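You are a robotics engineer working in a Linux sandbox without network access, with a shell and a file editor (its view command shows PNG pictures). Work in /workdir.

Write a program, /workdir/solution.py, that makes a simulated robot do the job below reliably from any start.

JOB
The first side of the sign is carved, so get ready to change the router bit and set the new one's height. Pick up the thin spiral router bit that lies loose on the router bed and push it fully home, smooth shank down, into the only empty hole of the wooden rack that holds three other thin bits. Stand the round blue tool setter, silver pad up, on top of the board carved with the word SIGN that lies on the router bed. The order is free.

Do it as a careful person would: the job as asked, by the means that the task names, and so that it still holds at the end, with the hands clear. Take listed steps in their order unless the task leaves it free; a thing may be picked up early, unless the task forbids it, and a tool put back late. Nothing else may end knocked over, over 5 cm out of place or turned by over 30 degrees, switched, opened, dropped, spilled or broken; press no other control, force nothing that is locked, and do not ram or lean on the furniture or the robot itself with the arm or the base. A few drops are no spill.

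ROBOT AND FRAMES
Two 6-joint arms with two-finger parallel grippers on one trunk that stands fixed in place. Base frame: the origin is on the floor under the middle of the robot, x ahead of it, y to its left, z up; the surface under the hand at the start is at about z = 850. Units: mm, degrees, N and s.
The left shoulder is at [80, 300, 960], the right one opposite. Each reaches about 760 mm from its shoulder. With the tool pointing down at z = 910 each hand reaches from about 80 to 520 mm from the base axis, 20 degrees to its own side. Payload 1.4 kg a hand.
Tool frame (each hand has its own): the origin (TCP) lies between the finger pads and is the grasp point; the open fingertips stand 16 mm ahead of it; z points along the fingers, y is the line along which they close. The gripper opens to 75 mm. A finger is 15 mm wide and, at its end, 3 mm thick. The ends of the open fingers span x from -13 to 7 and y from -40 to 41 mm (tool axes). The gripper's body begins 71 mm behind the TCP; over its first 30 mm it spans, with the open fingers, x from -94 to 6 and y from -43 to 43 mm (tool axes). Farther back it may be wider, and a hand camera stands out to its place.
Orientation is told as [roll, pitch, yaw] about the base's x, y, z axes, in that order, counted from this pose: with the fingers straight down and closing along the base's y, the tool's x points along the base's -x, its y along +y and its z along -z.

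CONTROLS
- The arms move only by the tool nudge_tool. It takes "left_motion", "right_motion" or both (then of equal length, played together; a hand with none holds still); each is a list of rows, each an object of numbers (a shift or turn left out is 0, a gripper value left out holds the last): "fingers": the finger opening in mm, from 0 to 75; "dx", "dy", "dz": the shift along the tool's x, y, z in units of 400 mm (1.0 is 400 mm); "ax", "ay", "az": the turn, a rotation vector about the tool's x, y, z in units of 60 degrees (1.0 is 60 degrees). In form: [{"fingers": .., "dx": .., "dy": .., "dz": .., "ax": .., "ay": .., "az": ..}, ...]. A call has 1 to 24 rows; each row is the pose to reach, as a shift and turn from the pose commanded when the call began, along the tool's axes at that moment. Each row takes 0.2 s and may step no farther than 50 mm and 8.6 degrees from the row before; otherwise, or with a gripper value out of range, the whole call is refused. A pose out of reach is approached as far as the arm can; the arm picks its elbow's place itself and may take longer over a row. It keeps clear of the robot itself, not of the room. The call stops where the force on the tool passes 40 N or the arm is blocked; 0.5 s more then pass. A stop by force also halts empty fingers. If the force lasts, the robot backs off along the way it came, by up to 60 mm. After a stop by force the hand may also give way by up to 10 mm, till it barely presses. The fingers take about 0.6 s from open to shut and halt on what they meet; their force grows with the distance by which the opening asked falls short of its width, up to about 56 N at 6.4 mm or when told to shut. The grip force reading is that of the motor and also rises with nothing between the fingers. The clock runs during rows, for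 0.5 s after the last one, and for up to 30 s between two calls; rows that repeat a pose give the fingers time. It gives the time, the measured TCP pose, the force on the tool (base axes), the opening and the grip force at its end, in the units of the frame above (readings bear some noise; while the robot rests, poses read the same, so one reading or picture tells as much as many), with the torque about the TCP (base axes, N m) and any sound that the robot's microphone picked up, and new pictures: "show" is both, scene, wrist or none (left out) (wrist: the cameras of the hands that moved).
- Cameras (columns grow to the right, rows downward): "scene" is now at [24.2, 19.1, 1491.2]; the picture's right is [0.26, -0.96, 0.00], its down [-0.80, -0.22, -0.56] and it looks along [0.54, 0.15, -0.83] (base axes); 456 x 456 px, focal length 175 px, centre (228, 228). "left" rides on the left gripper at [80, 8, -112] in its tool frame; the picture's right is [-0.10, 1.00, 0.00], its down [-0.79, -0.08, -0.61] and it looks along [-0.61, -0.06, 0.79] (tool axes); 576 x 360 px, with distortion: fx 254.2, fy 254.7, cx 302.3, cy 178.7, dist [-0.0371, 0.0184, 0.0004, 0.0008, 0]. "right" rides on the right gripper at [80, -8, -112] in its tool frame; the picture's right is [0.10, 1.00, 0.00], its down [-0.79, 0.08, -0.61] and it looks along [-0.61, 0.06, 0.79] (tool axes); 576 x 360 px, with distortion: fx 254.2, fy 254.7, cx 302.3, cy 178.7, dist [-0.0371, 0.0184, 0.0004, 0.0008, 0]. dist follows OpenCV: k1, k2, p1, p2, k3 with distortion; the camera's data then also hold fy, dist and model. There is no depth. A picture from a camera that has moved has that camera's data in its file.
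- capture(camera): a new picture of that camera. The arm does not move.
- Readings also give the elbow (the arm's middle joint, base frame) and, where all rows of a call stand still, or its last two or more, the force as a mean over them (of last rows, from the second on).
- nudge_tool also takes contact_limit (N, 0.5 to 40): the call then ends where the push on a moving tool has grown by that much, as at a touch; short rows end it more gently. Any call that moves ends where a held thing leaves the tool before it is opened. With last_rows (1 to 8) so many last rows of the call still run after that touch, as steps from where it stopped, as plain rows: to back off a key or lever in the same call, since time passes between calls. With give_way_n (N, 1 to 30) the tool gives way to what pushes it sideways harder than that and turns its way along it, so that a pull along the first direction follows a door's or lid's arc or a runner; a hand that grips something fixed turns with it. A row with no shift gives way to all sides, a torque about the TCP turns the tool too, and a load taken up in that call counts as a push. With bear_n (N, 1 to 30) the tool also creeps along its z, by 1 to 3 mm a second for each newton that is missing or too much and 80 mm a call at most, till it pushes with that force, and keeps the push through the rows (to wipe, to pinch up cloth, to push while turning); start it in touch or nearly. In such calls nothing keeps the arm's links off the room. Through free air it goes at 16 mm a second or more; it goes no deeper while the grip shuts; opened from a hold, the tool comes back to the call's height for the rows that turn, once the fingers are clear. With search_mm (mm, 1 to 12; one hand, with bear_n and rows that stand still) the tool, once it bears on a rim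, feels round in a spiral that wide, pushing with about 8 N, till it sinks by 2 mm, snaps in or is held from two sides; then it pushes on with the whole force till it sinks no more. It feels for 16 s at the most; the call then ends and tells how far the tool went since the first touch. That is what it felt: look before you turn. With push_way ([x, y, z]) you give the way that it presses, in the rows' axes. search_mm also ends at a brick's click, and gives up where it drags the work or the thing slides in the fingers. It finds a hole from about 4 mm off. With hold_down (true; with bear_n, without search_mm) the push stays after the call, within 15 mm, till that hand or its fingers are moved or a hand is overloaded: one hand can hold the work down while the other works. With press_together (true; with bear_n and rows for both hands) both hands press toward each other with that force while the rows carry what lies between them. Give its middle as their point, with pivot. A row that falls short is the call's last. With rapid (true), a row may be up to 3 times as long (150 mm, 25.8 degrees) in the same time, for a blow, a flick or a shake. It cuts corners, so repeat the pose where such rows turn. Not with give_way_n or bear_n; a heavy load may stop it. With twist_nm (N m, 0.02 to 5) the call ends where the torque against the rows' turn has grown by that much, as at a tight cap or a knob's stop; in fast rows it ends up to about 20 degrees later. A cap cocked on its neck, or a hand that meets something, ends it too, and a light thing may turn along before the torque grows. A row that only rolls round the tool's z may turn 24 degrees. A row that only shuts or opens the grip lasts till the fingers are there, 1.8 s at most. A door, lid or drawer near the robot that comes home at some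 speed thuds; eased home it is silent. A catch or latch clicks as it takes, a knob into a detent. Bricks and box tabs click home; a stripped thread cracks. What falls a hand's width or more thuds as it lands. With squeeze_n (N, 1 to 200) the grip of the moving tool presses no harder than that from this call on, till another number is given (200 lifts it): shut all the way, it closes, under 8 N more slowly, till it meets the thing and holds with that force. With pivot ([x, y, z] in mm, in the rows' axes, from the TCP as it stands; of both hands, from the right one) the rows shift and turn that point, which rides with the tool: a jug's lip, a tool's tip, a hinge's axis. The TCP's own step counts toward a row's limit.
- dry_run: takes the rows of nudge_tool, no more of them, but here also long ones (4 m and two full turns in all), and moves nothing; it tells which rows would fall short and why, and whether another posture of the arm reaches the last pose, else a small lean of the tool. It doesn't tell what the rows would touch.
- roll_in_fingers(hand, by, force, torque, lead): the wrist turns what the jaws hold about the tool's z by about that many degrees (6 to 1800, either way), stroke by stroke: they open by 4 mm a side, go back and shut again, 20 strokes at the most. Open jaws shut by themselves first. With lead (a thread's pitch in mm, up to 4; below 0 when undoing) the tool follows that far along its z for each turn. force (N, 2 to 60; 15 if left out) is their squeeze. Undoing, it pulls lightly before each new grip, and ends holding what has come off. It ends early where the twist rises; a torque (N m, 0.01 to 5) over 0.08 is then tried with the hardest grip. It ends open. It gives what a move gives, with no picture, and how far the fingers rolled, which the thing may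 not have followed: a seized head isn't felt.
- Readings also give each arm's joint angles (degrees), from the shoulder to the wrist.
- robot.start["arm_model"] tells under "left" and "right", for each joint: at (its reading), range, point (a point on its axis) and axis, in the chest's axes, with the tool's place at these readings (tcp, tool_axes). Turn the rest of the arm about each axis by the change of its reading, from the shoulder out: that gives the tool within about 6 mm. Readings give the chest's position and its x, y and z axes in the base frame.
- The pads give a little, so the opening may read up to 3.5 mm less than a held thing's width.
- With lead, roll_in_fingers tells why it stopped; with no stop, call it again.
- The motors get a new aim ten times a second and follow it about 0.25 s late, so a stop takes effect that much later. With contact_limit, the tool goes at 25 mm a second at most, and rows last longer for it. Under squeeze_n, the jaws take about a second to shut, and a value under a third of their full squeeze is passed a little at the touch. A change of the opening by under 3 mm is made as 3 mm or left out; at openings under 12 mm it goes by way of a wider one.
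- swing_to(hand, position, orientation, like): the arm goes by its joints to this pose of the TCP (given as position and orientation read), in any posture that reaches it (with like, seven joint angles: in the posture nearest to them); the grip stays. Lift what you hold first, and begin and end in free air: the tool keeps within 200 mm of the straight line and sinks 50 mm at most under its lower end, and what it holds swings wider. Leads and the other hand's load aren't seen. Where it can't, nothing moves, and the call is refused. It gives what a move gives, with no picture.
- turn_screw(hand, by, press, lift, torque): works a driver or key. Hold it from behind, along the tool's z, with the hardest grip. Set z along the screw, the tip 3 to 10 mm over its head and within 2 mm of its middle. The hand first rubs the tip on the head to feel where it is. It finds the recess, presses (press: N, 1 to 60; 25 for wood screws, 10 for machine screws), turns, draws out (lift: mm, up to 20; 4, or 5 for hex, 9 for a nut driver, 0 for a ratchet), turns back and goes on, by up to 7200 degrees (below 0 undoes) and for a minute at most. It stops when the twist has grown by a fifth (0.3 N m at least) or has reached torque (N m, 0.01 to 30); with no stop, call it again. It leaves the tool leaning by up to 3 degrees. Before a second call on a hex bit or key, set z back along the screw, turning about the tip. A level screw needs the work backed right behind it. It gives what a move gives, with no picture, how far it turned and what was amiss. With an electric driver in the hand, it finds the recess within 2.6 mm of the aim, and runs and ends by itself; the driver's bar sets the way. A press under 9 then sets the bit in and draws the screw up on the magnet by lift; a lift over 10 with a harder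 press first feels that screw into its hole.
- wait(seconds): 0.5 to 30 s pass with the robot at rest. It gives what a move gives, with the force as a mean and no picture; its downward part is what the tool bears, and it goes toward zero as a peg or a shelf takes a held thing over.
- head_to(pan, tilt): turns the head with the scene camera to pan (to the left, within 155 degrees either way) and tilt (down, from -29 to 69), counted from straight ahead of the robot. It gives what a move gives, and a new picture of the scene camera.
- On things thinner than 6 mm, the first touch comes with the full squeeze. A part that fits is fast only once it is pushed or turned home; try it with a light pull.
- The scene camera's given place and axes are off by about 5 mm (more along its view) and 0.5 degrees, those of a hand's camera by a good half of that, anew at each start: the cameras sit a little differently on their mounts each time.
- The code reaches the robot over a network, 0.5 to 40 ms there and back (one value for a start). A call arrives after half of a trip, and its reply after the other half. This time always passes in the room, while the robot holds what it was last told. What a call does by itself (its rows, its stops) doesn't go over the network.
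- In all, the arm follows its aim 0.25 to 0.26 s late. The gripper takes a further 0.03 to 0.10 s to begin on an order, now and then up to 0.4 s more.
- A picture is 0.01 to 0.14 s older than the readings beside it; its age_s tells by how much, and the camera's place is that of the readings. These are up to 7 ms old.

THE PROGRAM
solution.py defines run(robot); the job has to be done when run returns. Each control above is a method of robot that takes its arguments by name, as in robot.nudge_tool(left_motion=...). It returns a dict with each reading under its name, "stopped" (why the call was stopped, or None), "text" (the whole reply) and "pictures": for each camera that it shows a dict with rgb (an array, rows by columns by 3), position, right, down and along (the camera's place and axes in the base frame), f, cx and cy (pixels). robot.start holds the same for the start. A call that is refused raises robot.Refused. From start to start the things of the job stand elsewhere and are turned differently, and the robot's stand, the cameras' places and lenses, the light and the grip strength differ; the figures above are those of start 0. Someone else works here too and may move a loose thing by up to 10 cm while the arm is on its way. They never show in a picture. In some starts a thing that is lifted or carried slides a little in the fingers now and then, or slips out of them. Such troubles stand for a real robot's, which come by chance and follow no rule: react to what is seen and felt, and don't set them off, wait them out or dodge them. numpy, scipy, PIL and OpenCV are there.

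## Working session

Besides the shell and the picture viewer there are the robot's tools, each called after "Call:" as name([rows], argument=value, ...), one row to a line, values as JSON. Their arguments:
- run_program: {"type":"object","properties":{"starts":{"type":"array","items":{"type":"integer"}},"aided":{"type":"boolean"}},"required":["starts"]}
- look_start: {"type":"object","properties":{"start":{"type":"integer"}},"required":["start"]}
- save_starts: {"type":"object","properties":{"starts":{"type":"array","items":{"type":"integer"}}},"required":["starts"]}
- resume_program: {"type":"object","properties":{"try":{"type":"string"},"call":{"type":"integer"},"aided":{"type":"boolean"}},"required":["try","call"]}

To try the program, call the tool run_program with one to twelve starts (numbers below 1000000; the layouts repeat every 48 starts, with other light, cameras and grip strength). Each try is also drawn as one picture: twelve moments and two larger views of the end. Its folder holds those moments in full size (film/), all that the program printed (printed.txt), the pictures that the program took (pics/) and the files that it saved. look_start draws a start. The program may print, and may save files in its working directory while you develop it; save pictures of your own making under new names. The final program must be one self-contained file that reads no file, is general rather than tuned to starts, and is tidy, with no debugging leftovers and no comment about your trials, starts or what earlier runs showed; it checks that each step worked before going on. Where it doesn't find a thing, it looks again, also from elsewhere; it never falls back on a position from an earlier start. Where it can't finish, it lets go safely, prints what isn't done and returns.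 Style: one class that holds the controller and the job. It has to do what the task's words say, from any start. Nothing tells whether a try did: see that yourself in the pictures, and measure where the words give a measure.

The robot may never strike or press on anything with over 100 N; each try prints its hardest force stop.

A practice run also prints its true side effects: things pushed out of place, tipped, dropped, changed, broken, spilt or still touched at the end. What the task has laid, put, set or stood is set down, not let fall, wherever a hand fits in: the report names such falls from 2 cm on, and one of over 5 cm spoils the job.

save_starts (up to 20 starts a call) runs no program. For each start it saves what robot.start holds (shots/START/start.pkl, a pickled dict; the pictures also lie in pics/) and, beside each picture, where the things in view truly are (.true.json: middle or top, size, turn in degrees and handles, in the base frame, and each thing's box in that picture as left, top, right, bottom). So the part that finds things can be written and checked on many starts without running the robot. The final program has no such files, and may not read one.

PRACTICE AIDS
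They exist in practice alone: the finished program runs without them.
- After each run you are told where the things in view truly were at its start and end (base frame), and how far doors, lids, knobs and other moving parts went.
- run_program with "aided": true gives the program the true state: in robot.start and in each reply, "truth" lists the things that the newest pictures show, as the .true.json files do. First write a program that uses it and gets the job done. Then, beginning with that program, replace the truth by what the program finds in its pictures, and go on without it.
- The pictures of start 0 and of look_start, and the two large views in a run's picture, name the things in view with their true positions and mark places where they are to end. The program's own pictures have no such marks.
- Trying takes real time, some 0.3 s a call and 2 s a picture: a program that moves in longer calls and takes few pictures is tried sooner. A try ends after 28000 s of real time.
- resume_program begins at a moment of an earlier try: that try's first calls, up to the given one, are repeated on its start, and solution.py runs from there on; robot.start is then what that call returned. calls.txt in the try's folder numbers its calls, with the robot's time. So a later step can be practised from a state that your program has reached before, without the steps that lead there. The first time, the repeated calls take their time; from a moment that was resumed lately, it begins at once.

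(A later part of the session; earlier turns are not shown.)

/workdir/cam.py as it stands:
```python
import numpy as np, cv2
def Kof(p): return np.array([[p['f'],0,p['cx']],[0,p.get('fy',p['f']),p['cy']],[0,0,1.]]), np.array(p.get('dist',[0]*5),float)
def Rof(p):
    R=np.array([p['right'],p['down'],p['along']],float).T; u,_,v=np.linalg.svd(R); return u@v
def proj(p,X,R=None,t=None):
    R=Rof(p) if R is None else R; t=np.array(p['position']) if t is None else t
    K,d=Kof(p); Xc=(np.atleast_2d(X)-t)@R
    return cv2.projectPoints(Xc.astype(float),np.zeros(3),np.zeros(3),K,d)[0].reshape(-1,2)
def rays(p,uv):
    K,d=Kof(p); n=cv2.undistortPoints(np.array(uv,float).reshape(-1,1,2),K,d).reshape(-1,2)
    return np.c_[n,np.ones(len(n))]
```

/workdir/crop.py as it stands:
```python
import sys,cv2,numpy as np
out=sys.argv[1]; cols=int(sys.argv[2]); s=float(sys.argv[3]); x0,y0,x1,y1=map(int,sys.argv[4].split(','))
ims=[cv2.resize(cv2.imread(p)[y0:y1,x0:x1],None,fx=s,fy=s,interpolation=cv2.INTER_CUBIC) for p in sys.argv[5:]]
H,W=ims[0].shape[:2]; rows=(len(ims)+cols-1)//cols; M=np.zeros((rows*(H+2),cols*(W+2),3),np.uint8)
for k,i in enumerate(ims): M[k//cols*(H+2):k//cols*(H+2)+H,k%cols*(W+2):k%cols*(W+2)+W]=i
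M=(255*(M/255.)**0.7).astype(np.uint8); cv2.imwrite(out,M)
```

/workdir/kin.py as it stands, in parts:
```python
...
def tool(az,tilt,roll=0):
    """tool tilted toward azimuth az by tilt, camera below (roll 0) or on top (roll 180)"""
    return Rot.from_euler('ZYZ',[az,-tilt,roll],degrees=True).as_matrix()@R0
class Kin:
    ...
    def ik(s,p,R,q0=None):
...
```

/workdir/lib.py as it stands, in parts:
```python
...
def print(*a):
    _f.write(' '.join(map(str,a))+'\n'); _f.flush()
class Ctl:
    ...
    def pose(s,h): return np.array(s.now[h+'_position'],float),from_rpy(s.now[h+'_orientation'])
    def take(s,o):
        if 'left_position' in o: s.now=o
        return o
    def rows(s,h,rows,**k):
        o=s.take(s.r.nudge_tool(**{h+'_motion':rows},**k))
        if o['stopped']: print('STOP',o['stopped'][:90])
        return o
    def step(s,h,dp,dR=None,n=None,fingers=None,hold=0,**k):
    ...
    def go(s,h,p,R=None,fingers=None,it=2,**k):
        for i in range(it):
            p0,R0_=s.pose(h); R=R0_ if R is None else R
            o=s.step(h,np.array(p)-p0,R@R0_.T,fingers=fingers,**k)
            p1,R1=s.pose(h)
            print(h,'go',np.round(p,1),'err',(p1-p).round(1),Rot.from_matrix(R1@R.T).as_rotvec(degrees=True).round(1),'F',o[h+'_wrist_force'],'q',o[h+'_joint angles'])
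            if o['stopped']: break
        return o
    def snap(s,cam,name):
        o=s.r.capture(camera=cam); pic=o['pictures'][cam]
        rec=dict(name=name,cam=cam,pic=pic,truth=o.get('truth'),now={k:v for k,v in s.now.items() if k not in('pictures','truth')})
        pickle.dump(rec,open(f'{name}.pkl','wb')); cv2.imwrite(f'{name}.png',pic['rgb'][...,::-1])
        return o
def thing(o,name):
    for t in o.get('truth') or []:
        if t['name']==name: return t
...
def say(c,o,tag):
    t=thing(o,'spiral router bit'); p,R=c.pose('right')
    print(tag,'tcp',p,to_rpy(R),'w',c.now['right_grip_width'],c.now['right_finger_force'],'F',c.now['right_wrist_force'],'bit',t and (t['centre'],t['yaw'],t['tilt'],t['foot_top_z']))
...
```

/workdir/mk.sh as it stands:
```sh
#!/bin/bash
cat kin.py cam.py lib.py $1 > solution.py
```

```bash
cd /workdir; f=$(ls -d runs/* | tail -1); cat $f/log.txt | cut -c1-330; python3 crop.py v/a.png 3 2.2 210,80,400,220 $f/a0.png $f/a1.png $f/a2.png $f/a3.png $f/a4.png
```

```text
right go [ 397 -300  960] err [ 0.9 -0.1 -5.5] [-0.3  1.1  0. ] F [-2.4, -0.4, -2.6] q [0.1, 25.6, 0.0, 79.1, 76.4, 90.3, 0.1]
right go [ 398.1 -183.   902.6] err [0.9 1.4 5.6] [ 0.5 -0.8  0.2] F [4.2, 0.9, 0.8] q [23.5, -0.6, 0.0, 127.5, 16.5, 104.0, 18.8]
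right go [ 398.1 -183.   872.6] err [-1.2 -0.5  3.6] [ 0.2 -0.6  0. ] F [0.6, 0.7, 3.6] q [23.5, 2.6, 0.0, 132.3, 8.9, 104.3, 18.8]
right go [ 398.1 -183.   872.6] err [-2.4 -0.9 -3.3] [-0.3  0.5  0.1] F [-4.5, -1.8, 0.5] q [23.4, 3.9, 0.0, 132.2, 8.8, 104.3, 18.8]
right go [ 398.1 -183.   872.6] err [-0.4 -0.1 -1.5] [-0.2  0.1  0.1] F [-0.9, -1.3, -0.4] q [23.5, 3.8, 0.0, 131.9, 8.8, 104.3, 18.8]
STOP stopped in row 8 (right hand): the force on the tool changed by as much as was asked; the 
down tcp [ 403.2 -181.4  860.1] [  0.2 -38.6  -0.2] w 14.4 0.0 F [0.0, 1.3, 0.2] bit ([419.0, -180.0, 852.0], 90.0, 90, [850.0, 853.0])
shut tcp [ 403.  -183.5  860. ] [ -0.3 -38.5  -0.1] w 1.4 57.7 F [0.4, 0.2, -0.8] bit ([419.0, -179.0, 852.0], 90.0, 90, [849.0, 854.0])
up tcp [ 401.4 -184.1  925.3] [ -0.5 -37.6   0.1] w 1.4 58.0 F [2.2, 0.7, -2.2] bit ([417.0, -180.0, 916.0], 90.0, 90, [914.0, 919.0])
right go [ 440 -230  960] err [-2.8  3.3  4.1] [ 1.4 -2.  -0.7] F [-8.4, -2.4, -3.1] q [19.7, 40.7, 0.0, 56.4, 87.7, 108.1, -8.5]
right go [ 423.9 -257.4  935.3] err [ 1.3 -2.5 -4.6] [ 0.1  0.4 -0.3] F [5.3, 5.3, -0.7] q [31.3, 22.6, 0.0, 110.8, 48.8, 139.7, -87.5]
right go [ 423.9 -257.4  935.3] err [-1.2  0.2 -1.7] [-0.4  0.7  0.4] F [2.6, 0.3, -2.7] q [32.0, 22.2, 0.0, 111.0, 49.4, 140.0, -87.5]
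over tcp [ 422.7 -257.2  933.6] [  1.2  50.  121.3] w 1.4 58.2 F [2.6, 0.3, -2.7] bit ([425.0, -269.0, 915.0], -173.0, 178, [896.0, 934.0])
right go [ 423.9 -267.4  915.3] err [0.2 2.7 4. ] [ 0.4 -0.7  0.3] F [1.4, 3.8, 0.6] q [30.7, 22.3, 0.0, 114.7, 42.8, 140.0, -89.2]
right go [ 423.9 -267.4  915.3] err [ 0.7 -0.6  3.4] [ 0.3 -0.6 -0.2] F [-0.3, 0.7, 1.3] q [30.2, 22.3, 0.0, 114.8, 42.7, 140.0, -89.4]
over tcp [ 424.6 -268.   918.7] [ -1.1  50.  119. ] w 1.4 58.1 F [-0.3, 0.7, 1.3] bit ([427.0, -278.0, 901.0], -173.0, 176, [882.0, 920.0])
[1, 0, 0] [1.9 0.6 1.4] [ 2.3 -0.5  1.2] [ 2.8 -0.2  2. ] [4.6 0.8 3.8] [4.6 0.9 3.7] [ 5.5 -0.1  4.2] [ 6.4 -0.3  4.5] [ 6.4 -0.3  4.5] [8.3 0.4 6.3] [8.7 0.1 6.3]
[-1, 0, 0] [0.  0.  0.1] [0.  0.  0.1] [-0.1  0.4  0.1] [-0.6  0.5  0.2] [-0.5  0.6  0.2] [-0.8  0.7  0.1] [-1.2  0.9  0. ] [-1.2  0.9  0. ] [-3.   0.3 -1.3] [-3.9 -0.4 -1.6]
[0, 1, 0] [-0.1  0.5 -0.1] [-0.9  1.3 -0.3] [-1.   1.2 -0.3] [-1.7  2.1  0. ] [-2.7  2.8  0. ] [-2.5  3.3 -0.3] [-2.3  3.8  0.6] [-2.5  5.5  1.9] [-2.5  5.6  2. ] [-1.8  6.4  2.9]
[0, -1, 0] [0.1 0.  0. ] [ 0.2 -0.4  0. ] [ 0.2 -0.3  0. ] [ 0.5 -0.9  0. ] [ 0.8 -1.1  0. ] [ 0.4 -1.7 -1.1] [ 0.8 -1.9 -1.2] [ 0.6 -2.1 -1.8] [ 0.5 -3.5 -3.1] [ 0.4 -3.5 -3.1]
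[0, 0, 1] [ 0.1 -0.4  1. ] [ 0.2 -0.5  1. ] [-0.3 -0.5  1.9] [-0.3 -0.6  1.9] [-0.7 -1.2  2.6] [-0.8 -1.1  2.6] [-1.4 -1.   3.2] [-1.9 -1.5  3.5] [-2.1 -1.4  4.8] [-2.  -1.6  4.9]
[0, 0, -1] [ 0.   0.  -0.1] [0.1 0.  0. ] [0.6 0.  0.3] [0.9 0.2 0.3] [0.9 0.2 0.3] [1.  0.6 0.2] [1.3 0.6 0.1] [1.3 0.6 0.1] [1.9 0.9 0.1] [ 2.1  0.8 -0.3]
```

View /workdir/v/a.png

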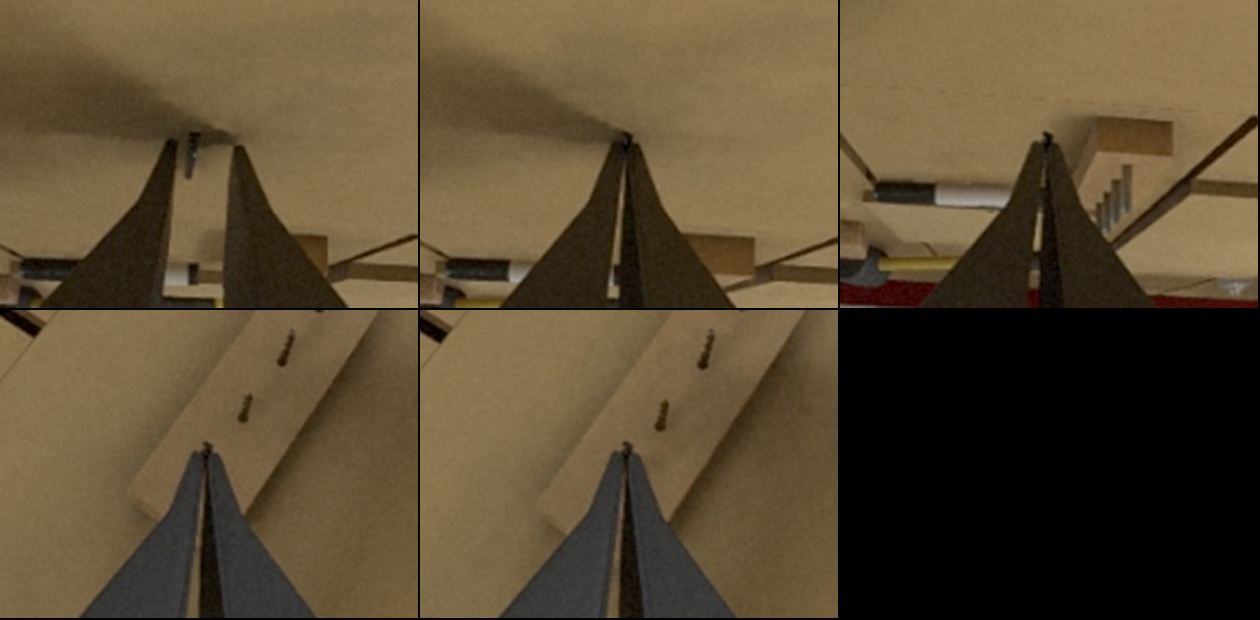

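```bash
cd /workdir; sed -n 12,22p runs/008_start3/calls.txt | cut -c1-150; cat > e2.py <<'E'
def run(robot):
    c=Ctl(robot)
    R=c.pose('right')[1]
    o=c.step('right',[2,0,-20],n=8,contact_limit=3)
    say(c,c.snap('right','b0'),'touch')
    R=c.pose('right')[1]
    o=c.rows('right',[{}]*3,bear_n=10,search_mm=5,push_way=list(map(float,R.T@[0,0,-1.])))
    print(o['text'][-500:])
    say(c,c.snap('right','b1'),'searched')
    print(thing(c.snap('scene','s'),'bit rack'))
E
./mk.sh e2.py
```

```text
12 11.7 s nudge_tool
13 14.6 s nudge_tool
14 15.3 s nudge_tool
15 15.3 s capture
16 16.1 s nudge_tool
17 16.8 s nudge_tool
18 16.8 s capture
19 17.5 s nudge_tool
20 18.2 s nudge_tool
21 18.9 s nudge_tool
22 19.7 s nudge_tool
```

Call:
resume_program(try="runs/008_start3", call=18, aided=true)

```text
start 3: the program ran to its end; ended at 37 s after 5 calls; force stops 0; side effects: bit is still touched; picture: runs/009_start3/film.png
truly, at the start (base frame, mm): spiral router bit middle [419.0, -180.0, 852.0], turned 90.0 degrees; front bit rack hole top [430.0, -278.0, 854.0], turned 180.0 degrees; tool setter middle [409.0, 127.0, 858.0], turned 33.0 degrees; carved sign middle [485.0, 397.0, 856.0], turned 77.0 degrees; engraving router bit middle [430.0, -306.0, 873.0], turned 180.0 degrees; bit rack middle [430.0, -320.0, 860.0], turned 180.0 degrees; ball-nose router bit middle [430.0, -334.0, 873.0], turned 180.0 degrees; tool setter pad middle [409.0, 127.0, 868.0], slid to -0.0 (shut 0.0, open 3.0); forward jog key middle [570.0, -453.0, 903.0], slid to -0.0 (shut 0.0, open 3.0); collet spanner middle [623.0, -348.0, 852.0], turned 0.0 degrees; locating pin middle [560.0, -125.0, 876.0], turned -90.0 degrees; hold-down clamp middle [611.0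, 171.0, 860.0], turned 91.0 degrees; locating pin middle [590.0, -125.0, 876.0], turned -90.0 degrees; down jog key middle [566.0, -508.0, 903.0], slid to -0.0 (shut 0.0, open 3.0); right jog key middle [595.0, -480.0, 903.0], slid to -0.0 (shut 0.0, open 3.0); back jog key middle [620.0, -453.0, 903.0], slid to -0.0 (shut 0.0, open 3.0)
truly, at the end (base frame, mm): spiral router bit middle [431.0, -281.0, 887.0], turned -173.0 degrees; front bit rack hole top [432.0, -280.0, 854.0], turned -180.0 degrees; tool setter middle [409.0, 127.0, 858.0], turned 33.0 degrees; carved sign middle [485.0, 397.0, 856.0], turned 77.0 degrees; engraving router bit middle [432.0, -308.0, 873.0], turned -180.0 degrees; bit rack middle [432.0, -322.0, 860.0], turned -180.0 degrees; ball-nose router bit middle [432.0, -336.0, 873.0], turned -180.0 degrees; fine router bit middle [432.0, -364.0, 873.0], turned -180.0 degrees; tool setter pad middle [409.0, 127.0, 868.0], slid to -0.0 (shut 0.0, open 3.0); collet spanner middle [623.0, -348.0, 852.0], turned 0.0 degrees; pin block middle [605.0, -125.0, 860.0], turned -90.0 degrees; hold-down clamp middle [611.0, 171.0, 860.0], turned 91.0 degrees; marker pen middle [694.0, -228.0, 859.0], turned -84.0 degrees; home key middle [649.0, -453.0, 903.0], slid to -0.0 (shut 0.0, open 3.0); program dial middle [585.0, -565.0, 909.0], turned to 180.0 degrees (shut 0.0, open 180.0); pause key middle [658.0, -572.0, 903.0], slid to -0.0 (shut 0.0, open 3.0)
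truly, parts that move: tool setter pad slides from 0 (shut) to 3 (open) mm: -0 at the start, -0 to -0 on the way, -0 at the end; forward jog key slides from 0 (shut) to 3 (open) mm: -0 at the start, -0 to -0 on the way, -0 at the end; down jog key slides from 0 (shut) to 3 (open) mm: -0 at the start, -0 to -0 on the way, -0 at the end; right jog key slides from 0 (shut) to 3 (open) mm: -0 at the start, -0 to -0 on the way, -0 at the end; back jog key slides from 0 (shut) to 3 (open) mm: -0 at the start, -0 to -0 on the way, -0 at the end; home key slides from 0 (shut) to 3 (open) mm: -0 at the start, -0 to -0 on the way, -0 at the end; program dial turns from 0 (shut) to 180 (open) degrees: 180 at the start, 180 to 180 on the way, 180 at the end; pause key slides from 0 (shut) to 3 (open) mm: -0 at the start, -0 to -0 on the way, -0 at the end
```

```bash
cd /workdir; f=$(ls -d runs/* | tail -1); cat $f/log.txt | cut -c1-430
```

```text
STOP stopped in row 7 (right hand): the force on the tool changed by as much as was asked; the 
touch tcp [ 426.7 -268.   906.8] [ -1.2  50.2 118.9] w 1.4 58.3 F [-1.1, -0.6, -0.3] bit ([430.0, -278.0, 889.0], -173.0, 176, [870.0, 908.0])
: [0.5, -6.5, 10.1]
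right_mean force: [0.13, -1.63, 9.93]
right_moment: [0.52, 0.36, 0.1]
right_grip_width: 1.4
right_finger_force: 58.3
right_joint angles: [31.3, 30.3, 0.0, 113.4, 40.6, 147.7, -82.5]
right_elbow: [191.1, -220.0, 1187.9]
right joints allow a turn about the tool's z of: [210.0, -30.0]
the right tool went since the first touch: [-1.7, -1.0, -3.7]
chest position: [-0.1, -0.0, 960.1]
chest axes: [[1.0, 0.0, 0.0001], [0.0, 1.0, 0.0], [-0.0001, 0.0, 1.0]]
head pan, tilt: [10.9, 58.7]
searched tcp [ 428.3 -268.2  900.7] [ -3.8  57.8 114.1] w 1.4 58.3 F [0.5, -6.5, 10.1] bit ([431.0, -281.0, 887.0], -173.0, 173, [868.0, 906.0])
{'name': 'bit rack', 'centre': [432.0, -322.0, 860.0], 'size': [40.0, 122.0, 20.0], 'yaw': -180.0, 'tilt': 0, 'foot_top_z': [850.0, 870.0]}
```

```bash
cd /workdir; f=runs/009_start3; cat $f/calls.txt | tail -6; python3 crop.py v/a.png 2 3.2 240,70,400,200 $f/b0.png $f/b1.png; cat > e2.py <<'E'
def run(robot):
    c=Ctl(robot)
    R=c.pose('right')[1]
    o=c.step('right',[2,0,-20],n=8,contact_limit=3)
    p1,R1=c.pose('right')
    o=c.rows('right',[{}]*3,bear_n=10,search_mm=5,push_way=list(map(float,R1.T@[0,0,-1.])))
    print([l for l in o['text'].split('\n') if not l.startswith(('left','right_','chest'))])
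    say(c,c.snap('right','b1'),'searched')
    c.step('right',[0,0,0],fingers=12,hold=3)
    say(c,c.snap('right','b2'),'opened')
    c.step('right',[-15,25,40])
    say(c,c.snap('right','b3'),'away')
E
./mk.sh e2.py
```

```text
18 16.8 s capture
19 18.8 s nudge_tool
20 18.8 s capture
21 37.3 s nudge_tool
22 37.3 s capture
23 37.3 s capture
```

Call:
resume_program(try="runs/008_start3", call=18, aided=true)

```text
start 3: the program ran to its end; ended at 40 s after 7 calls; force stops 0; side effects: none; picture: runs/010_start3/film.png
truly, at the start (base frame, mm): spiral router bit middle [419.0, -180.0, 852.0], turned 90.0 degrees; front bit rack hole top [430.0, -278.0, 854.0], turned 180.0 degrees; tool setter middle [409.0, 127.0, 858.0], turned 33.0 degrees; carved sign middle [485.0, 397.0, 856.0], turned 77.0 degrees; engraving router bit middle [430.0, -306.0, 873.0], turned 180.0 degrees; bit rack middle [430.0, -320.0, 860.0], turned 180.0 degrees; ball-nose router bit middle [430.0, -334.0, 873.0], turned 180.0 degrees; tool setter pad middle [409.0, 127.0, 868.0], slid to -0.0 (shut 0.0, open 3.0); forward jog key middle [570.0, -453.0, 903.0], slid to -0.0 (shut 0.0, open 3.0); collet spanner middle [623.0, -348.0, 852.0], turned 0.0 degrees; locating pin middle [560.0, -125.0, 876.0], turned -90.0 degrees; hold-down clamp middle [611.0, 171.0, 860.0], turned 91.0 degrees; locating pin middle [590.0, -125.0, 876.0], turned -90.0 degrees; down jog key middle [566.0, -508.0, 903.0], slid to -0.0 (shut 0.0, open 3.0); right jog key middle [595.0, -480.0, 903.0], slid to -0.0 (shut 0.0, open 3.0); back jog key middle [620.0, -453.0, 903.0], slid to -0.0 (shut 0.0, open 3.0)
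truly, at the end (base frame, mm): spiral router bit middle [432.0, -274.0, 889.0], turned -168.0 degrees; front bit rack hole top [438.0, -279.0, 854.0], turned 178.0 degrees; tool setter middle [409.0, 127.0, 858.0], turned 33.0 degrees; carved sign middle [485.0, 397.0, 856.0], turned 77.0 degrees; engraving router bit middle [437.0, -307.0, 873.0], turned 178.0 degrees; bit rack middle [436.0, -321.0, 860.0], turned 178.0 degrees; ball-nose router bit middle [435.0, -335.0, 873.0], turned 178.0 degrees; fine router bit middle [434.0, -363.0, 873.0], turned 178.0 degrees; tool setter pad middle [409.0, 127.0, 868.0], slid to -0.0 (shut 0.0, open 3.0); pin block middle [605.0, -125.0, 860.0], turned -90.0 degrees; collet spanner middle [623.0, -348.0, 852.0], turned 0.0 degrees; hold-down clamp middle [611.0, 171.0, 860.0], turned 91.0 degrees; marker pen middle [694.0, -228.0, 859.0], turned -84.0 degrees; right jog key middle [595.0, -480.0, 903.0], slid to -0.0 (shut 0.0, open 3.0); home key middle [649.0, -453.0, 903.0], slid to -0.0 (shut 0.0, open 3.0); program dial middle [585.0, -565.0, 909.0], turned to 180.0 degrees (shut 0.0, open 180.0)
truly, parts that move: tool setter pad slides from 0 (shut) to 3 (open) mm: -0 at the start, -0 to -0 on the way, -0 at the end; forward jog key slides from 0 (shut) to 3 (open) mm: -0 at the start, -0 to -0 on the way, -0 at the end; down jog key slides from 0 (shut) to 3 (open) mm: -0 at the start, -0 to -0 on the way, -0 at the end; right jog key slides from 0 (shut) to 3 (open) mm: -0 at the start, -0 to -0 on the way, -0 at the end; back jog key slides from 0 (shut) to 3 (open) mm: -0 at the start, -0 to -0 on the way, -0 at the end; home key slides from 0 (shut) to 3 (open) mm: -0 at the start, -0 to -0 on the way, -0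 at the end; program dial turns from 0 (shut) to 180 (open) degrees: 180 at the start, 180 to 180 on the way, 180 at the end
```

```bash
cd /workdir; f=$(ls -d runs/* | tail -1); cat $f/log.txt | cut -c1-600;  python3 crop.py v/a.png 3 2.6 240,50,400,190 $f/b1.png $f/b2.png $f/b3.png
```

```text
STOP stopped in row 4 (right hand): the force on the tool changed by as much as was asked; the 
['time: 37.1', "right joints allow a turn about the tool's z of: [210.0, -30.0]", 'the right tool went since the first touch: [-0.2, 4.2, -2.1]', 'head pan, tilt: [10.9, 58.7]']
searched tcp [ 429.7 -264.7  901.7] [ -3.4  58.7 117.1] w 1.4 58.1 F [-4.8, -2.3, 9.9] bit ([432.0, -276.0, 889.0], -168.0, 176, [870.0, 908.0])
opened tcp [ 434.6 -262.4  899.1] [ -3.6  56.8 117.3] w 12.3 0.1 F [-1.3, -1.3, 11.8] bit ([432.0, -274.0, 889.0], -168.0, 179, [870.0, 908.0])
away tcp [ 410.  -241.5  900.2] [  2.2  51.1 121.6] w 12.5 0.0 F [1.0, -0.2, -2.8] bit ([432.0, -274.0, 889.0], -168.0, 180, [870.0, 908.0])
```

View /workdir/v/a.png

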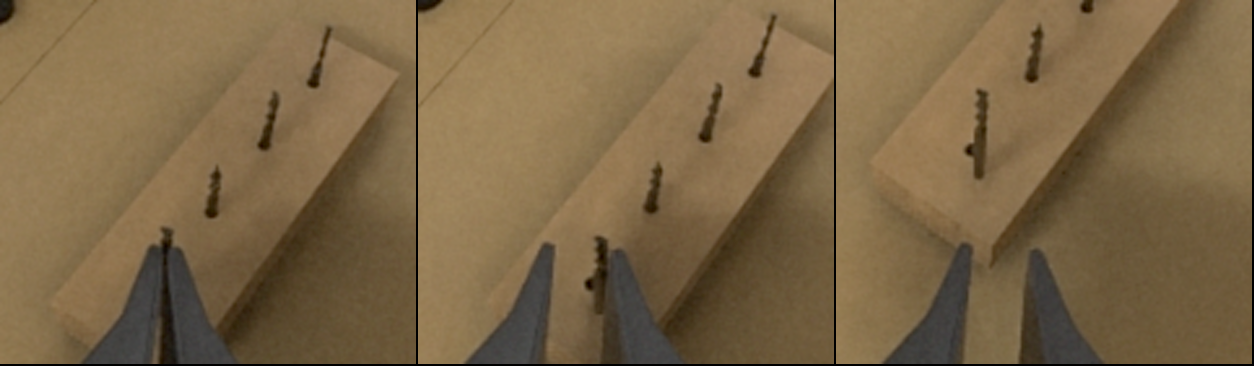

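```bash
cd /workdir; cat > t1.py <<'E'
from kin import *
st=pickle.load(open('shots/0/start.pkl','rb')); K=Kin(st,'right')
np.set_printoptions(precision=0,suppress=True,linewidth=200)
for hx,hy in [(430,-228),(430,-328),(530,-328),(580,-278),(630,-228)]:
    print('hole',hx,hy)
    for b in (30,35,40,45,50,55):
      out=[]
      for az in list(range(-100,-25,5))+list(range(40,130,5)):
        R=tool(az,b,180); p=np.array([hx,hy,902.])-14*R[:,2]
        q,e=K.ik(p,R,[20,40,90,60,130,-80] if az<0 else [-10,40,90,60,50,80])
        m=min((q-K.rng[:,0]).min(),(K.rng[:,1]-q).min(),q[2]-20)
        if e<1 and m>2: out.append(az)
      print('  ',b,out)
E
python3 t1.py
```

```text
hole 430 -228
   30 [-95, -90, -85, -80, -75, -70, -65, -60, -55, -50, -45, -40, 60, 65, 70, 75, 80, 85, 90, 95, 100, 105, 110, 115]
   35 [-90, -85, -80, -75, -70, -65, -60, -55, -50, -45, -40, 60, 65, 70, 75, 80, 85, 90, 95, 100, 105, 110, 115]
   40 [-85, -80, -75, -70, -65, -60, -55, -50, -45, -40, 60, 65, 70, 75, 80, 85, 90, 95, 100, 105, 110]
   45 [-85, -80, -75, -70, -65, -60, -55, -50, -45, -40, 60, 65, 70, 75, 80, 85, 90, 95, 100, 105]
   50 [-80, -75, -70, -65, -60, -55, -50, -45, -40, 60, 65, 70, 75, 80, 85, 90, 95, 100, 105]
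   55 [-80, -75, -70, -65, -60, -55, -50, -45, -40, 60, 65, 70, 75, 80, 85, 90, 95, 100]
hole 430 -328
   30 [-100, -95, -90, -85, -80, -75, -70, -65, -60, -55, 45, 50, 55, 60, 65, 70, 75, 80, 85, 90, 95, 100, 105]
   35 [-100, -95, -90, -85, -80, -75, -70, -65, -60, -55, 45, 50, 55, 60, 65, 70, 75, 80, 85, 90, 95, 100]
   40 [-100, -95, -90, -85, -80, -75, -70, -65, -60, -55, 45, 50, 55, 60, 65, 70, 75, 80, 85, 90, 95]
   45 [-100, -95, -90, -85, -80, -75, -70, -65, -60, -55, 45, 50, 55, 60, 65, 70, 75, 80, 85, 90]
   50 [-95, -90, -85, -80, -75, -70, -65, -60, -55, 45, 50, 55, 60, 65, 70, 75, 80, 85, 90]
   55 [-95, -90, -85, -80, -75, -70, -65, -60, -55, 45, 50, 55, 60, 65, 70, 75, 80, 85]
hole 530 -328
   30 [-90, -85, -80, -75, -70, -65, -60, 50, 55, 60, 65, 70, 75, 80, 85]
   35 [-90, -85, -80, -75, -70, -65, -60, 50, 55, 60, 65, 70, 75, 80]
   40 [-85, -80, -75, -70, -65, -60, 50, 55, 60, 65, 70, 75, 80]
   45 [-85, -80, -75, -70, -65, -60, 50, 55, 60, 65, 70, 75, 80]
   50 [-85, -80, -75, -70, -65, -60, 50, 55, 60, 65, 70, 75, 80]
   55 [-85, -80, -75, -70, -65, -60, 55, 60, 65, 70, 75]
hole 580 -278
   30 [-70, -65, -60, -55, 60, 65, 70, 75]
   35 [-75, -70, -65, -60, -55, 60, 65, 70, 75, 80]
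   40 [-75, -70, -65, -60, -55, 60, 65, 70, 75, 80]
   45 [-75, -70, -65, -60, -55, 60, 65, 70, 75, 80]
   50 [-75, -70, -65, -60, -55, 60, 65, 70, 75, 80]
   55 [-75, -70, -65, -60, -55, 60, 65, 70, 75]
hole 630 -228
   30 [-50, 65]
   35 [-55, -50, 65, 70]
   40 [-55, -50, 65, 70]
   45 [-55, -50, 65, 70]
   50 [-60, -55, -50, 65, 70]
   55 [-60, -55, 65, 70, 75]
```

```bash
cd /workdir; cat >> lib.py <<'E'
def path(c,h,pts,**k):
    R=c.pose(h)[1]
    return c.rows(h,[dict(zip(('dx','dy','dz'),map(float,R.T@np.array(p,float)/400))) for p in pts],**k)
def Q(c,h='right'): return np.array(c.now[h+'_joint angles'])[[0,1,3,4,5,6]]
E
cat > e2.py <<'E'
def run(robot):
    c=Ctl(robot); h='right'
    c.step(h,[0,0,15]); p0=c.pose(h)[0]
    def rep(t): print(t,c.pose(h)[0]-p0,Q(c),c.now['right_wrist_force'])
    for i in range(4):
        path(c,h,[[0,0,10],[0,0,20],[0,0,20],[0,0,15],[0,0,10],[0,0,5],[0,0,0]]); rep('stroke')
    for d in ([1,0,0],[1,0,0],[-1,0,0],[-1,0,0],[0,1,0],[0,1,0],[0,-1,0],[0,-1,0]):
        path(c,h,np.array([[0,0,10],[0,0,20],[0,0,20],[0,0,15],[0,0,10],[0,0,5],[0,0,0]])+d); rep(f'stroke {d}')
    c.r.wait(seconds=2); c.step(h,[0,0,0]); rep('wait')
    u=np.array([.6,.6,.8])
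    for d in ([0,0,0],[0,0,0],[0,0,0],[1,0,0],[1,0,0],[-1,0,0],[-1,0,0],[0,1,0],[0,1,0],[0,0,1],[0,0,1]):
        path(c,h,[u*a+d for a in (10,10,-8,-8,6,6,-4.5,-4.5,3,3,-2,-2,1,0)]); rep(f'dither {d}')
    a=np.array([.5,-.866,0])
    for i in range(8):
        path(c,h,[a*1,a*2]); rep('drag')
    for i in range(8):
        path(c,h,[[0,0,-1],[0,0,-2]]); rep('down')
E
./mk.sh e2.py
```

```text
(no output)
```

Call:
resume_program(try="runs/008_start3", call=18)

```text
start 3: the program ran to its end; ended at 95 s after 42 calls; force stops 0; side effects: bit is still touched; picture: runs/011_start3/film.png
truly, at the start (base frame, mm): spiral router bit middle [419.0, -180.0, 852.0], turned 90.0 degrees; front bit rack hole top [430.0, -278.0, 854.0], turned 180.0 degrees; tool setter middle [409.0, 127.0, 858.0], turned 33.0 degrees; carved sign middle [485.0, 397.0, 856.0], turned 77.0 degrees; engraving router bit middle [430.0, -306.0, 873.0], turned 180.0 degrees; bit rack middle [430.0, -320.0, 860.0], turned 180.0 degrees; ball-nose router bit middle [430.0, -334.0, 873.0], turned 180.0 degrees; tool setter pad middle [409.0, 127.0, 868.0], slid to -0.0 (shut 0.0, open 3.0); forward jog key middle [570.0, -453.0, 903.0], slid to -0.0 (shut 0.0, open 3.0); collet spanner middle [623.0, -348.0, 852.0], turned 0.0 degrees; locating pin middle [560.0, -125.0, 876.0], turned -90.0 degrees; hold-down clamp middle [611.0, 171.0, 860.0], turned 91.0 degrees; locating pin middle [590.0, -125.0, 876.0], turned -90.0 degrees; down jog key middle [566.0, -508.0, 903.0], slid to -0.0 (shut 0.0, open 3.0); right jog key middle [595.0, -480.0, 903.0], slid to -0.0 (shut 0.0, open 3.0); back jog key middle [620.0, -453.0, 903.0], slid to -0.0 (shut 0.0, open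 3.0)
truly, at the end (base frame, mm): spiral router bit middle [437.0, -290.0, 904.0], turned -170.0 degrees; front bit rack hole top [430.0, -278.0, 854.0], turned 180.0 degrees; tool setter middle [409.0, 127.0, 858.0], turned 33.0 degrees; carved sign middle [485.0, 397.0, 856.0], turned 77.0 degrees; engraving router bit middle [430.0, -306.0, 873.0], turned 180.0 degrees; ball-nose router bit middle [430.0, -334.0, 873.0], turned 180.0 degrees; bit rack middle [430.0, -320.0, 860.0], turned 180.0 degrees; fine router bit middle [430.0, -362.0, 873.0], turned 180.0 degrees; tool setter pad middle [409.0, 127.0, 868.0], slid to -0.0 (shut 0.0, open 3.0); locating pin middle [560.0, -125.0, 876.0], turned -90.0 degrees; collet spanner middle [623.0, -348.0, 852.0], turned 0.0 degrees; locating pin middle [590.0, -125.0, 876.0], turned -90.0 degrees; pin block middle [605.0, -125.0, 860.0], turned -90.0 degrees; hold-down clamp middle [611.0, 171.0, 860.0], turned 91.0 degrees; right jog key middle [595.0, -480.0, 903.0], slid to -0.0 (shut 0.0, open 3.0); down jog key middle [566.0, -508.0, 903.0], slid to -0.0 (shut 0.0, open 3.0)
truly, parts that move: tool setter pad slides from 0 (shut) to 3 (open) mm: -0 at the start, -0 to -0 on the way, -0 at the end; forward jog key slides from 0 (shut) to 3 (open) mm: -0 at the start, -0 to -0 on the way, -0 at the end; down jog key slides from 0 (shut) to 3 (open) mm: -0 at the start, -0 to -0 on the way, -0 at the end; right jog key slides from 0 (shut) to 3 (open) mm: -0 at the start, -0 to -0 on the way, -0 at the end; back jog key slides from 0 (shut) to 3 (open) mm: -0 at the start, -0 to -0 on the way, -0 at the end; home key slides from 0 (shut) to 3 (open) mm: -0 at the start, -0 to -0 on the way, -0 at the end
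```

```bash
cd /workdir; f=$(ls -d runs/* | tail -1); cat $f/log.txt | cut -c1-600
```

```text
stroke [ 3.6  1.9 11. ] [ 30.1  20.5 113.   46.  140.  -89.5] [-0.2, 0.9, 1.8]
stroke [ 3.8  2.5 10.2] [ 30.1  20.7 113.   45.9 140.  -89.5] [0.3, 0.8, 2.0]
stroke [ 3.3  2.1 10.5] [ 30.1  20.5 113.2  45.8 140.  -89.6] [1.1, 1.3, 0.8]
stroke [ 4.   1.6 11.5] [ 30.   20.5 113.   46.  140.  -89.7] [0.0, -0.3, -0.1]
stroke [1, 0, 0] [ 4.8  2.  11.2] [ 30.   20.8 112.7  46.  140.  -89.7] [-1.5, 0.5, 2.9]
stroke [1, 0, 0] [ 5.8  2.2 11.4] [ 30.   20.8 112.6  46.  140.  -89.8] [0.8, 0.6, 1.8]
stroke [-1, 0, 0] [ 5.2  2.1 10.1] [ 30.   20.8 112.9  45.7 140.  -89.7] [-0.2, 0.2, 1.8]
stroke [-1, 0, 0] [ 3.   2.1 11.1] [ 30.2  20.5 113.1  46.  140.  -89.6] [-2.2, -3.5, 1.7]
stroke [0, 1, 0] [ 3.9  1.8 10.9] [ 30.1  20.7 112.8  46.2 140.  -89.4] [1.3, 1.6, 0.9]
stroke [0, 1, 0] [ 3.9  3.  11.1] [ 30.2  20.9 112.6  46.6 140.1 -89.2] [-0.5, -0.5, 2.0]
stroke [0, -1, 0] [ 4.3  2.  11.6] [ 30.   20.7 112.6  46.2 140.1 -89.3] [0.6, 1.2, 1.7]
stroke [0, -1, 0] [ 4.7  2.2 10.1] [ 30.1  20.8 112.9  45.9 140.1 -89.6] [0.8, -0.4, 1.4]
wait [ 4.6  2.1 10. ] [ 30.   20.9 112.9  45.9 140.1 -89.6] [-0.9, 1.1, 2.3]
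dither [0, 0, 0] [ 1.6 -0.1  4.5] [ 30.   21.3 113.6  45.7 140.1 -89.7] [-2.2, -1.0, -1.2]
dither [0, 0, 0] [ 1.1 -0.6  5. ] [ 30.   21.2 113.8  45.6 140.1 -89.4] [-1.2, -0.7, 1.3]
dither [0, 0, 0] [ 1.2 -0.2  4.9] [ 30.   21.2 113.7  45.6 140.1 -89.5] [-0.2, -0.2, -0.7]
dither [1, 0, 0] [4.3 0.9 7. ] [ 29.9  21.3 113.1  45.5 140.1 -89.8] [-0.3, 0.1, -0.1]
dither [1, 0, 0] [4.4 0.7 5.6] [ 29.9  21.6 113.   45.7 140.1 -89.9] [-1.0, 0.3, -1.0]
dither [-1, 0, 0] [ 2.7 -0.3  4.2] [ 29.9  21.5 113.5  45.6 140.1 -89.9] [-0.8, -0.3, -0.6]
dither [-1, 0, 0] [1.9 0.3 4.6] [ 30.   21.3 113.6  45.6 140.1 -89.7] [-2.5, -3.2, -0.3]
dither [0, 1, 0] [2.8 1.  5.7] [ 30.1  21.4 113.2  45.9 140.1 -89.5] [-0.3, -0.1, -0.4]
dither [0, 1, 0] [2.9 2.2 6.1] [ 30.2  21.5 113.   46.1 140.1 -89.2] [0.5, -0.9, -0.6]
dither [0, 0, 1] [3.  1.9 6.5] [ 30.2  21.5 112.9  46.3 140.1 -89.4] [0.3, 0.0, -0.5]
dither [0, 0, 1] [2.5 2.4 6.5] [ 30.3  21.5 112.9  46.4 140.1 -89.1] [-0.5, -0.8, -1.5]
drag [3.1 2.  6.5] [ 30.2  21.5 112.9  46.2 140.1 -89.3] [0.0, 0.3, -0.1]
drag [5.2 0.7 6.7] [ 29.8  21.5 112.9  45.7 140.1 -90. ] [1.7, 3.6, -0.8]
drag [ 6.  -0.8  6.4] [ 29.5  21.5 112.9  45.4 140.1 -90.5] [1.7, 2.7, -1.1]
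drag [ 7.2 -2.3  6. ] [ 29.2  21.5 113.   44.9 140.1 -91. ] [2.9, 4.1, -1.0]
drag [ 9.1 -5.   7. ] [ 28.7  21.3 113.   44.5 140.1 -91.7] [4.5, 4.9, -1.2]
drag [ 9.3 -6.2  6.7] [ 28.4  21.3 113.2  44.1 140.1 -92.1] [1.7, 1.9, -0.1]
drag [10.6 -7.9  6.8] [ 28.1  21.2 113.3  43.6 140.1 -92.7] [1.4, 2.9, -1.0]
drag [ 11.5 -10.3   6.8] [ 27.6  21.  113.6  43.  140.1 -93.3] [2.2, 3.8, -1.4]
down [ 11.3 -10.5   6.1] [ 27.6  21.  113.7  42.8 140.1 -93.3] [2.5, 1.7, -0.4]
down [ 12.  -10.4   5.9] [ 27.6  21.  113.8  42.5 140.1 -93.4] [1.6, 2.7, 0.3]
down [ 11.8 -10.4   4.6] [ 27.6  21.  114.2  41.9 140.1 -93.4] [1.8, 2.0, 0.6]
down [ 11.7 -10.5   3.5] [ 27.6  21.  114.4  41.4 140.1 -93.4] [0.9, 0.2, 0.1]
down [ 11.9 -10.7   2.5] [ 27.5  21.1 114.7  40.9 140.1 -93.5] [0.2, 2.3, 3.5]
down [ 12.2 -10.2   1.5] [ 27.6  21.3 114.7  40.7 140.1 -93.4] [-0.8, 0.0, 1.7]
down [ 12.6 -10.3  -0.2] [ 27.6  21.4 114.9  40.1 140.1 -93.5] [-0.3, 1.1, 0.9]
down [ 12.2 -10.2  -2.2] [ 27.6  21.7 115.   39.8 140.1 -93.5] [-2.7, -1.7, 2.0]
```

```bash
cd /workdir; cat > e3.py <<'E'
def both(c,pl,Rl,pr,Rr,n,f=None):
    m={}
    for h,p,R in (('left',pl,Rl),('right',pr,Rr)):
        p0,R0_=c.pose(h); d=R0_.T@(np.array(p)-p0); a=Rot.from_matrix(R0_.T@R).as_rotvec(degrees=True)
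        m[h+'_motion']=[dict(zip(('dx','dy','dz','ax','ay','az'),map(float,np.r_[d/400,a/60]*i/n))) for i in range(1,n+1)]
    c.take(c.r.nudge_tool(**m))
def run(robot):
    c=Ctl(robot)
    both(c,[397,300,970],tool(0,0),[397,-300,970],tool(0,0),3)
    both(c,[210,340,1000],tool(10,0),[210,-340,1000],tool(-10,0),6)
    robot.head_to(pan=10,tilt=52)
    o=c.snap('scene','head')
    S=np.array(thing(o,'tool setter')['centre']); G=np.array(thing(o,'carved sign')['centre'])
    c.go('right',[330,-250,1010],tool(10,10),fingers=0,it=1)
    o=c.snap('right','survey'); Rk=np.array(thing(o,'bit rack')['centre']); H=Rk+[0,42,10]; B=Rk+[-11,140,-8.4]
    a=np.clip((H[0]-480)*.2,0,30)
    c.go('right',H+[15,20,85],tool(10,a+5),it=1); c.snap('right','near')
    c.go('right',B+[0,0,60],tool(0,a+5),it=1); c.snap('right','bit')
    R=tool(0,40); c.go('right',B+[-10,0,25]-16*R[:,2],R,fingers=20,it=1); c.snap('right','low')
    c.step('right',[0,0,70],fingers=0)
    az=np.degrees(np.arctan2(H[1]+300,H[0]-60))-65
    c.go('right',[min(H[0],500)-30,H[1]+40,970],tool(az-30,20,120),it=1)
    R=tool(az,50,180); u=np.array([np.cos(np.radians(az)),np.sin(np.radians(az)),0])
    c.go('right',H-u*16+[0,0,45]-16*R[:,2],R,it=1); c.snap('right','over')
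    c.go('right',H+[0,0,36]-16*R[:,2],R,it=1); c.snap('right','hidden')
    for nm,P in (('setter',S),('sign',G)):
        d=P[:2]-[60,300]; az=np.degrees(np.arctan2(d[1],d[0])); r=np.linalg.norm(d); a=np.clip((r-380)*.2,0,40)
        c.go('left',P+[0,0,110 if nm=='setter' else 150],tool(az,a+5),it=1); c.snap('left',nm)
E
./mk.sh e3.py
```

```text
(no output)
```

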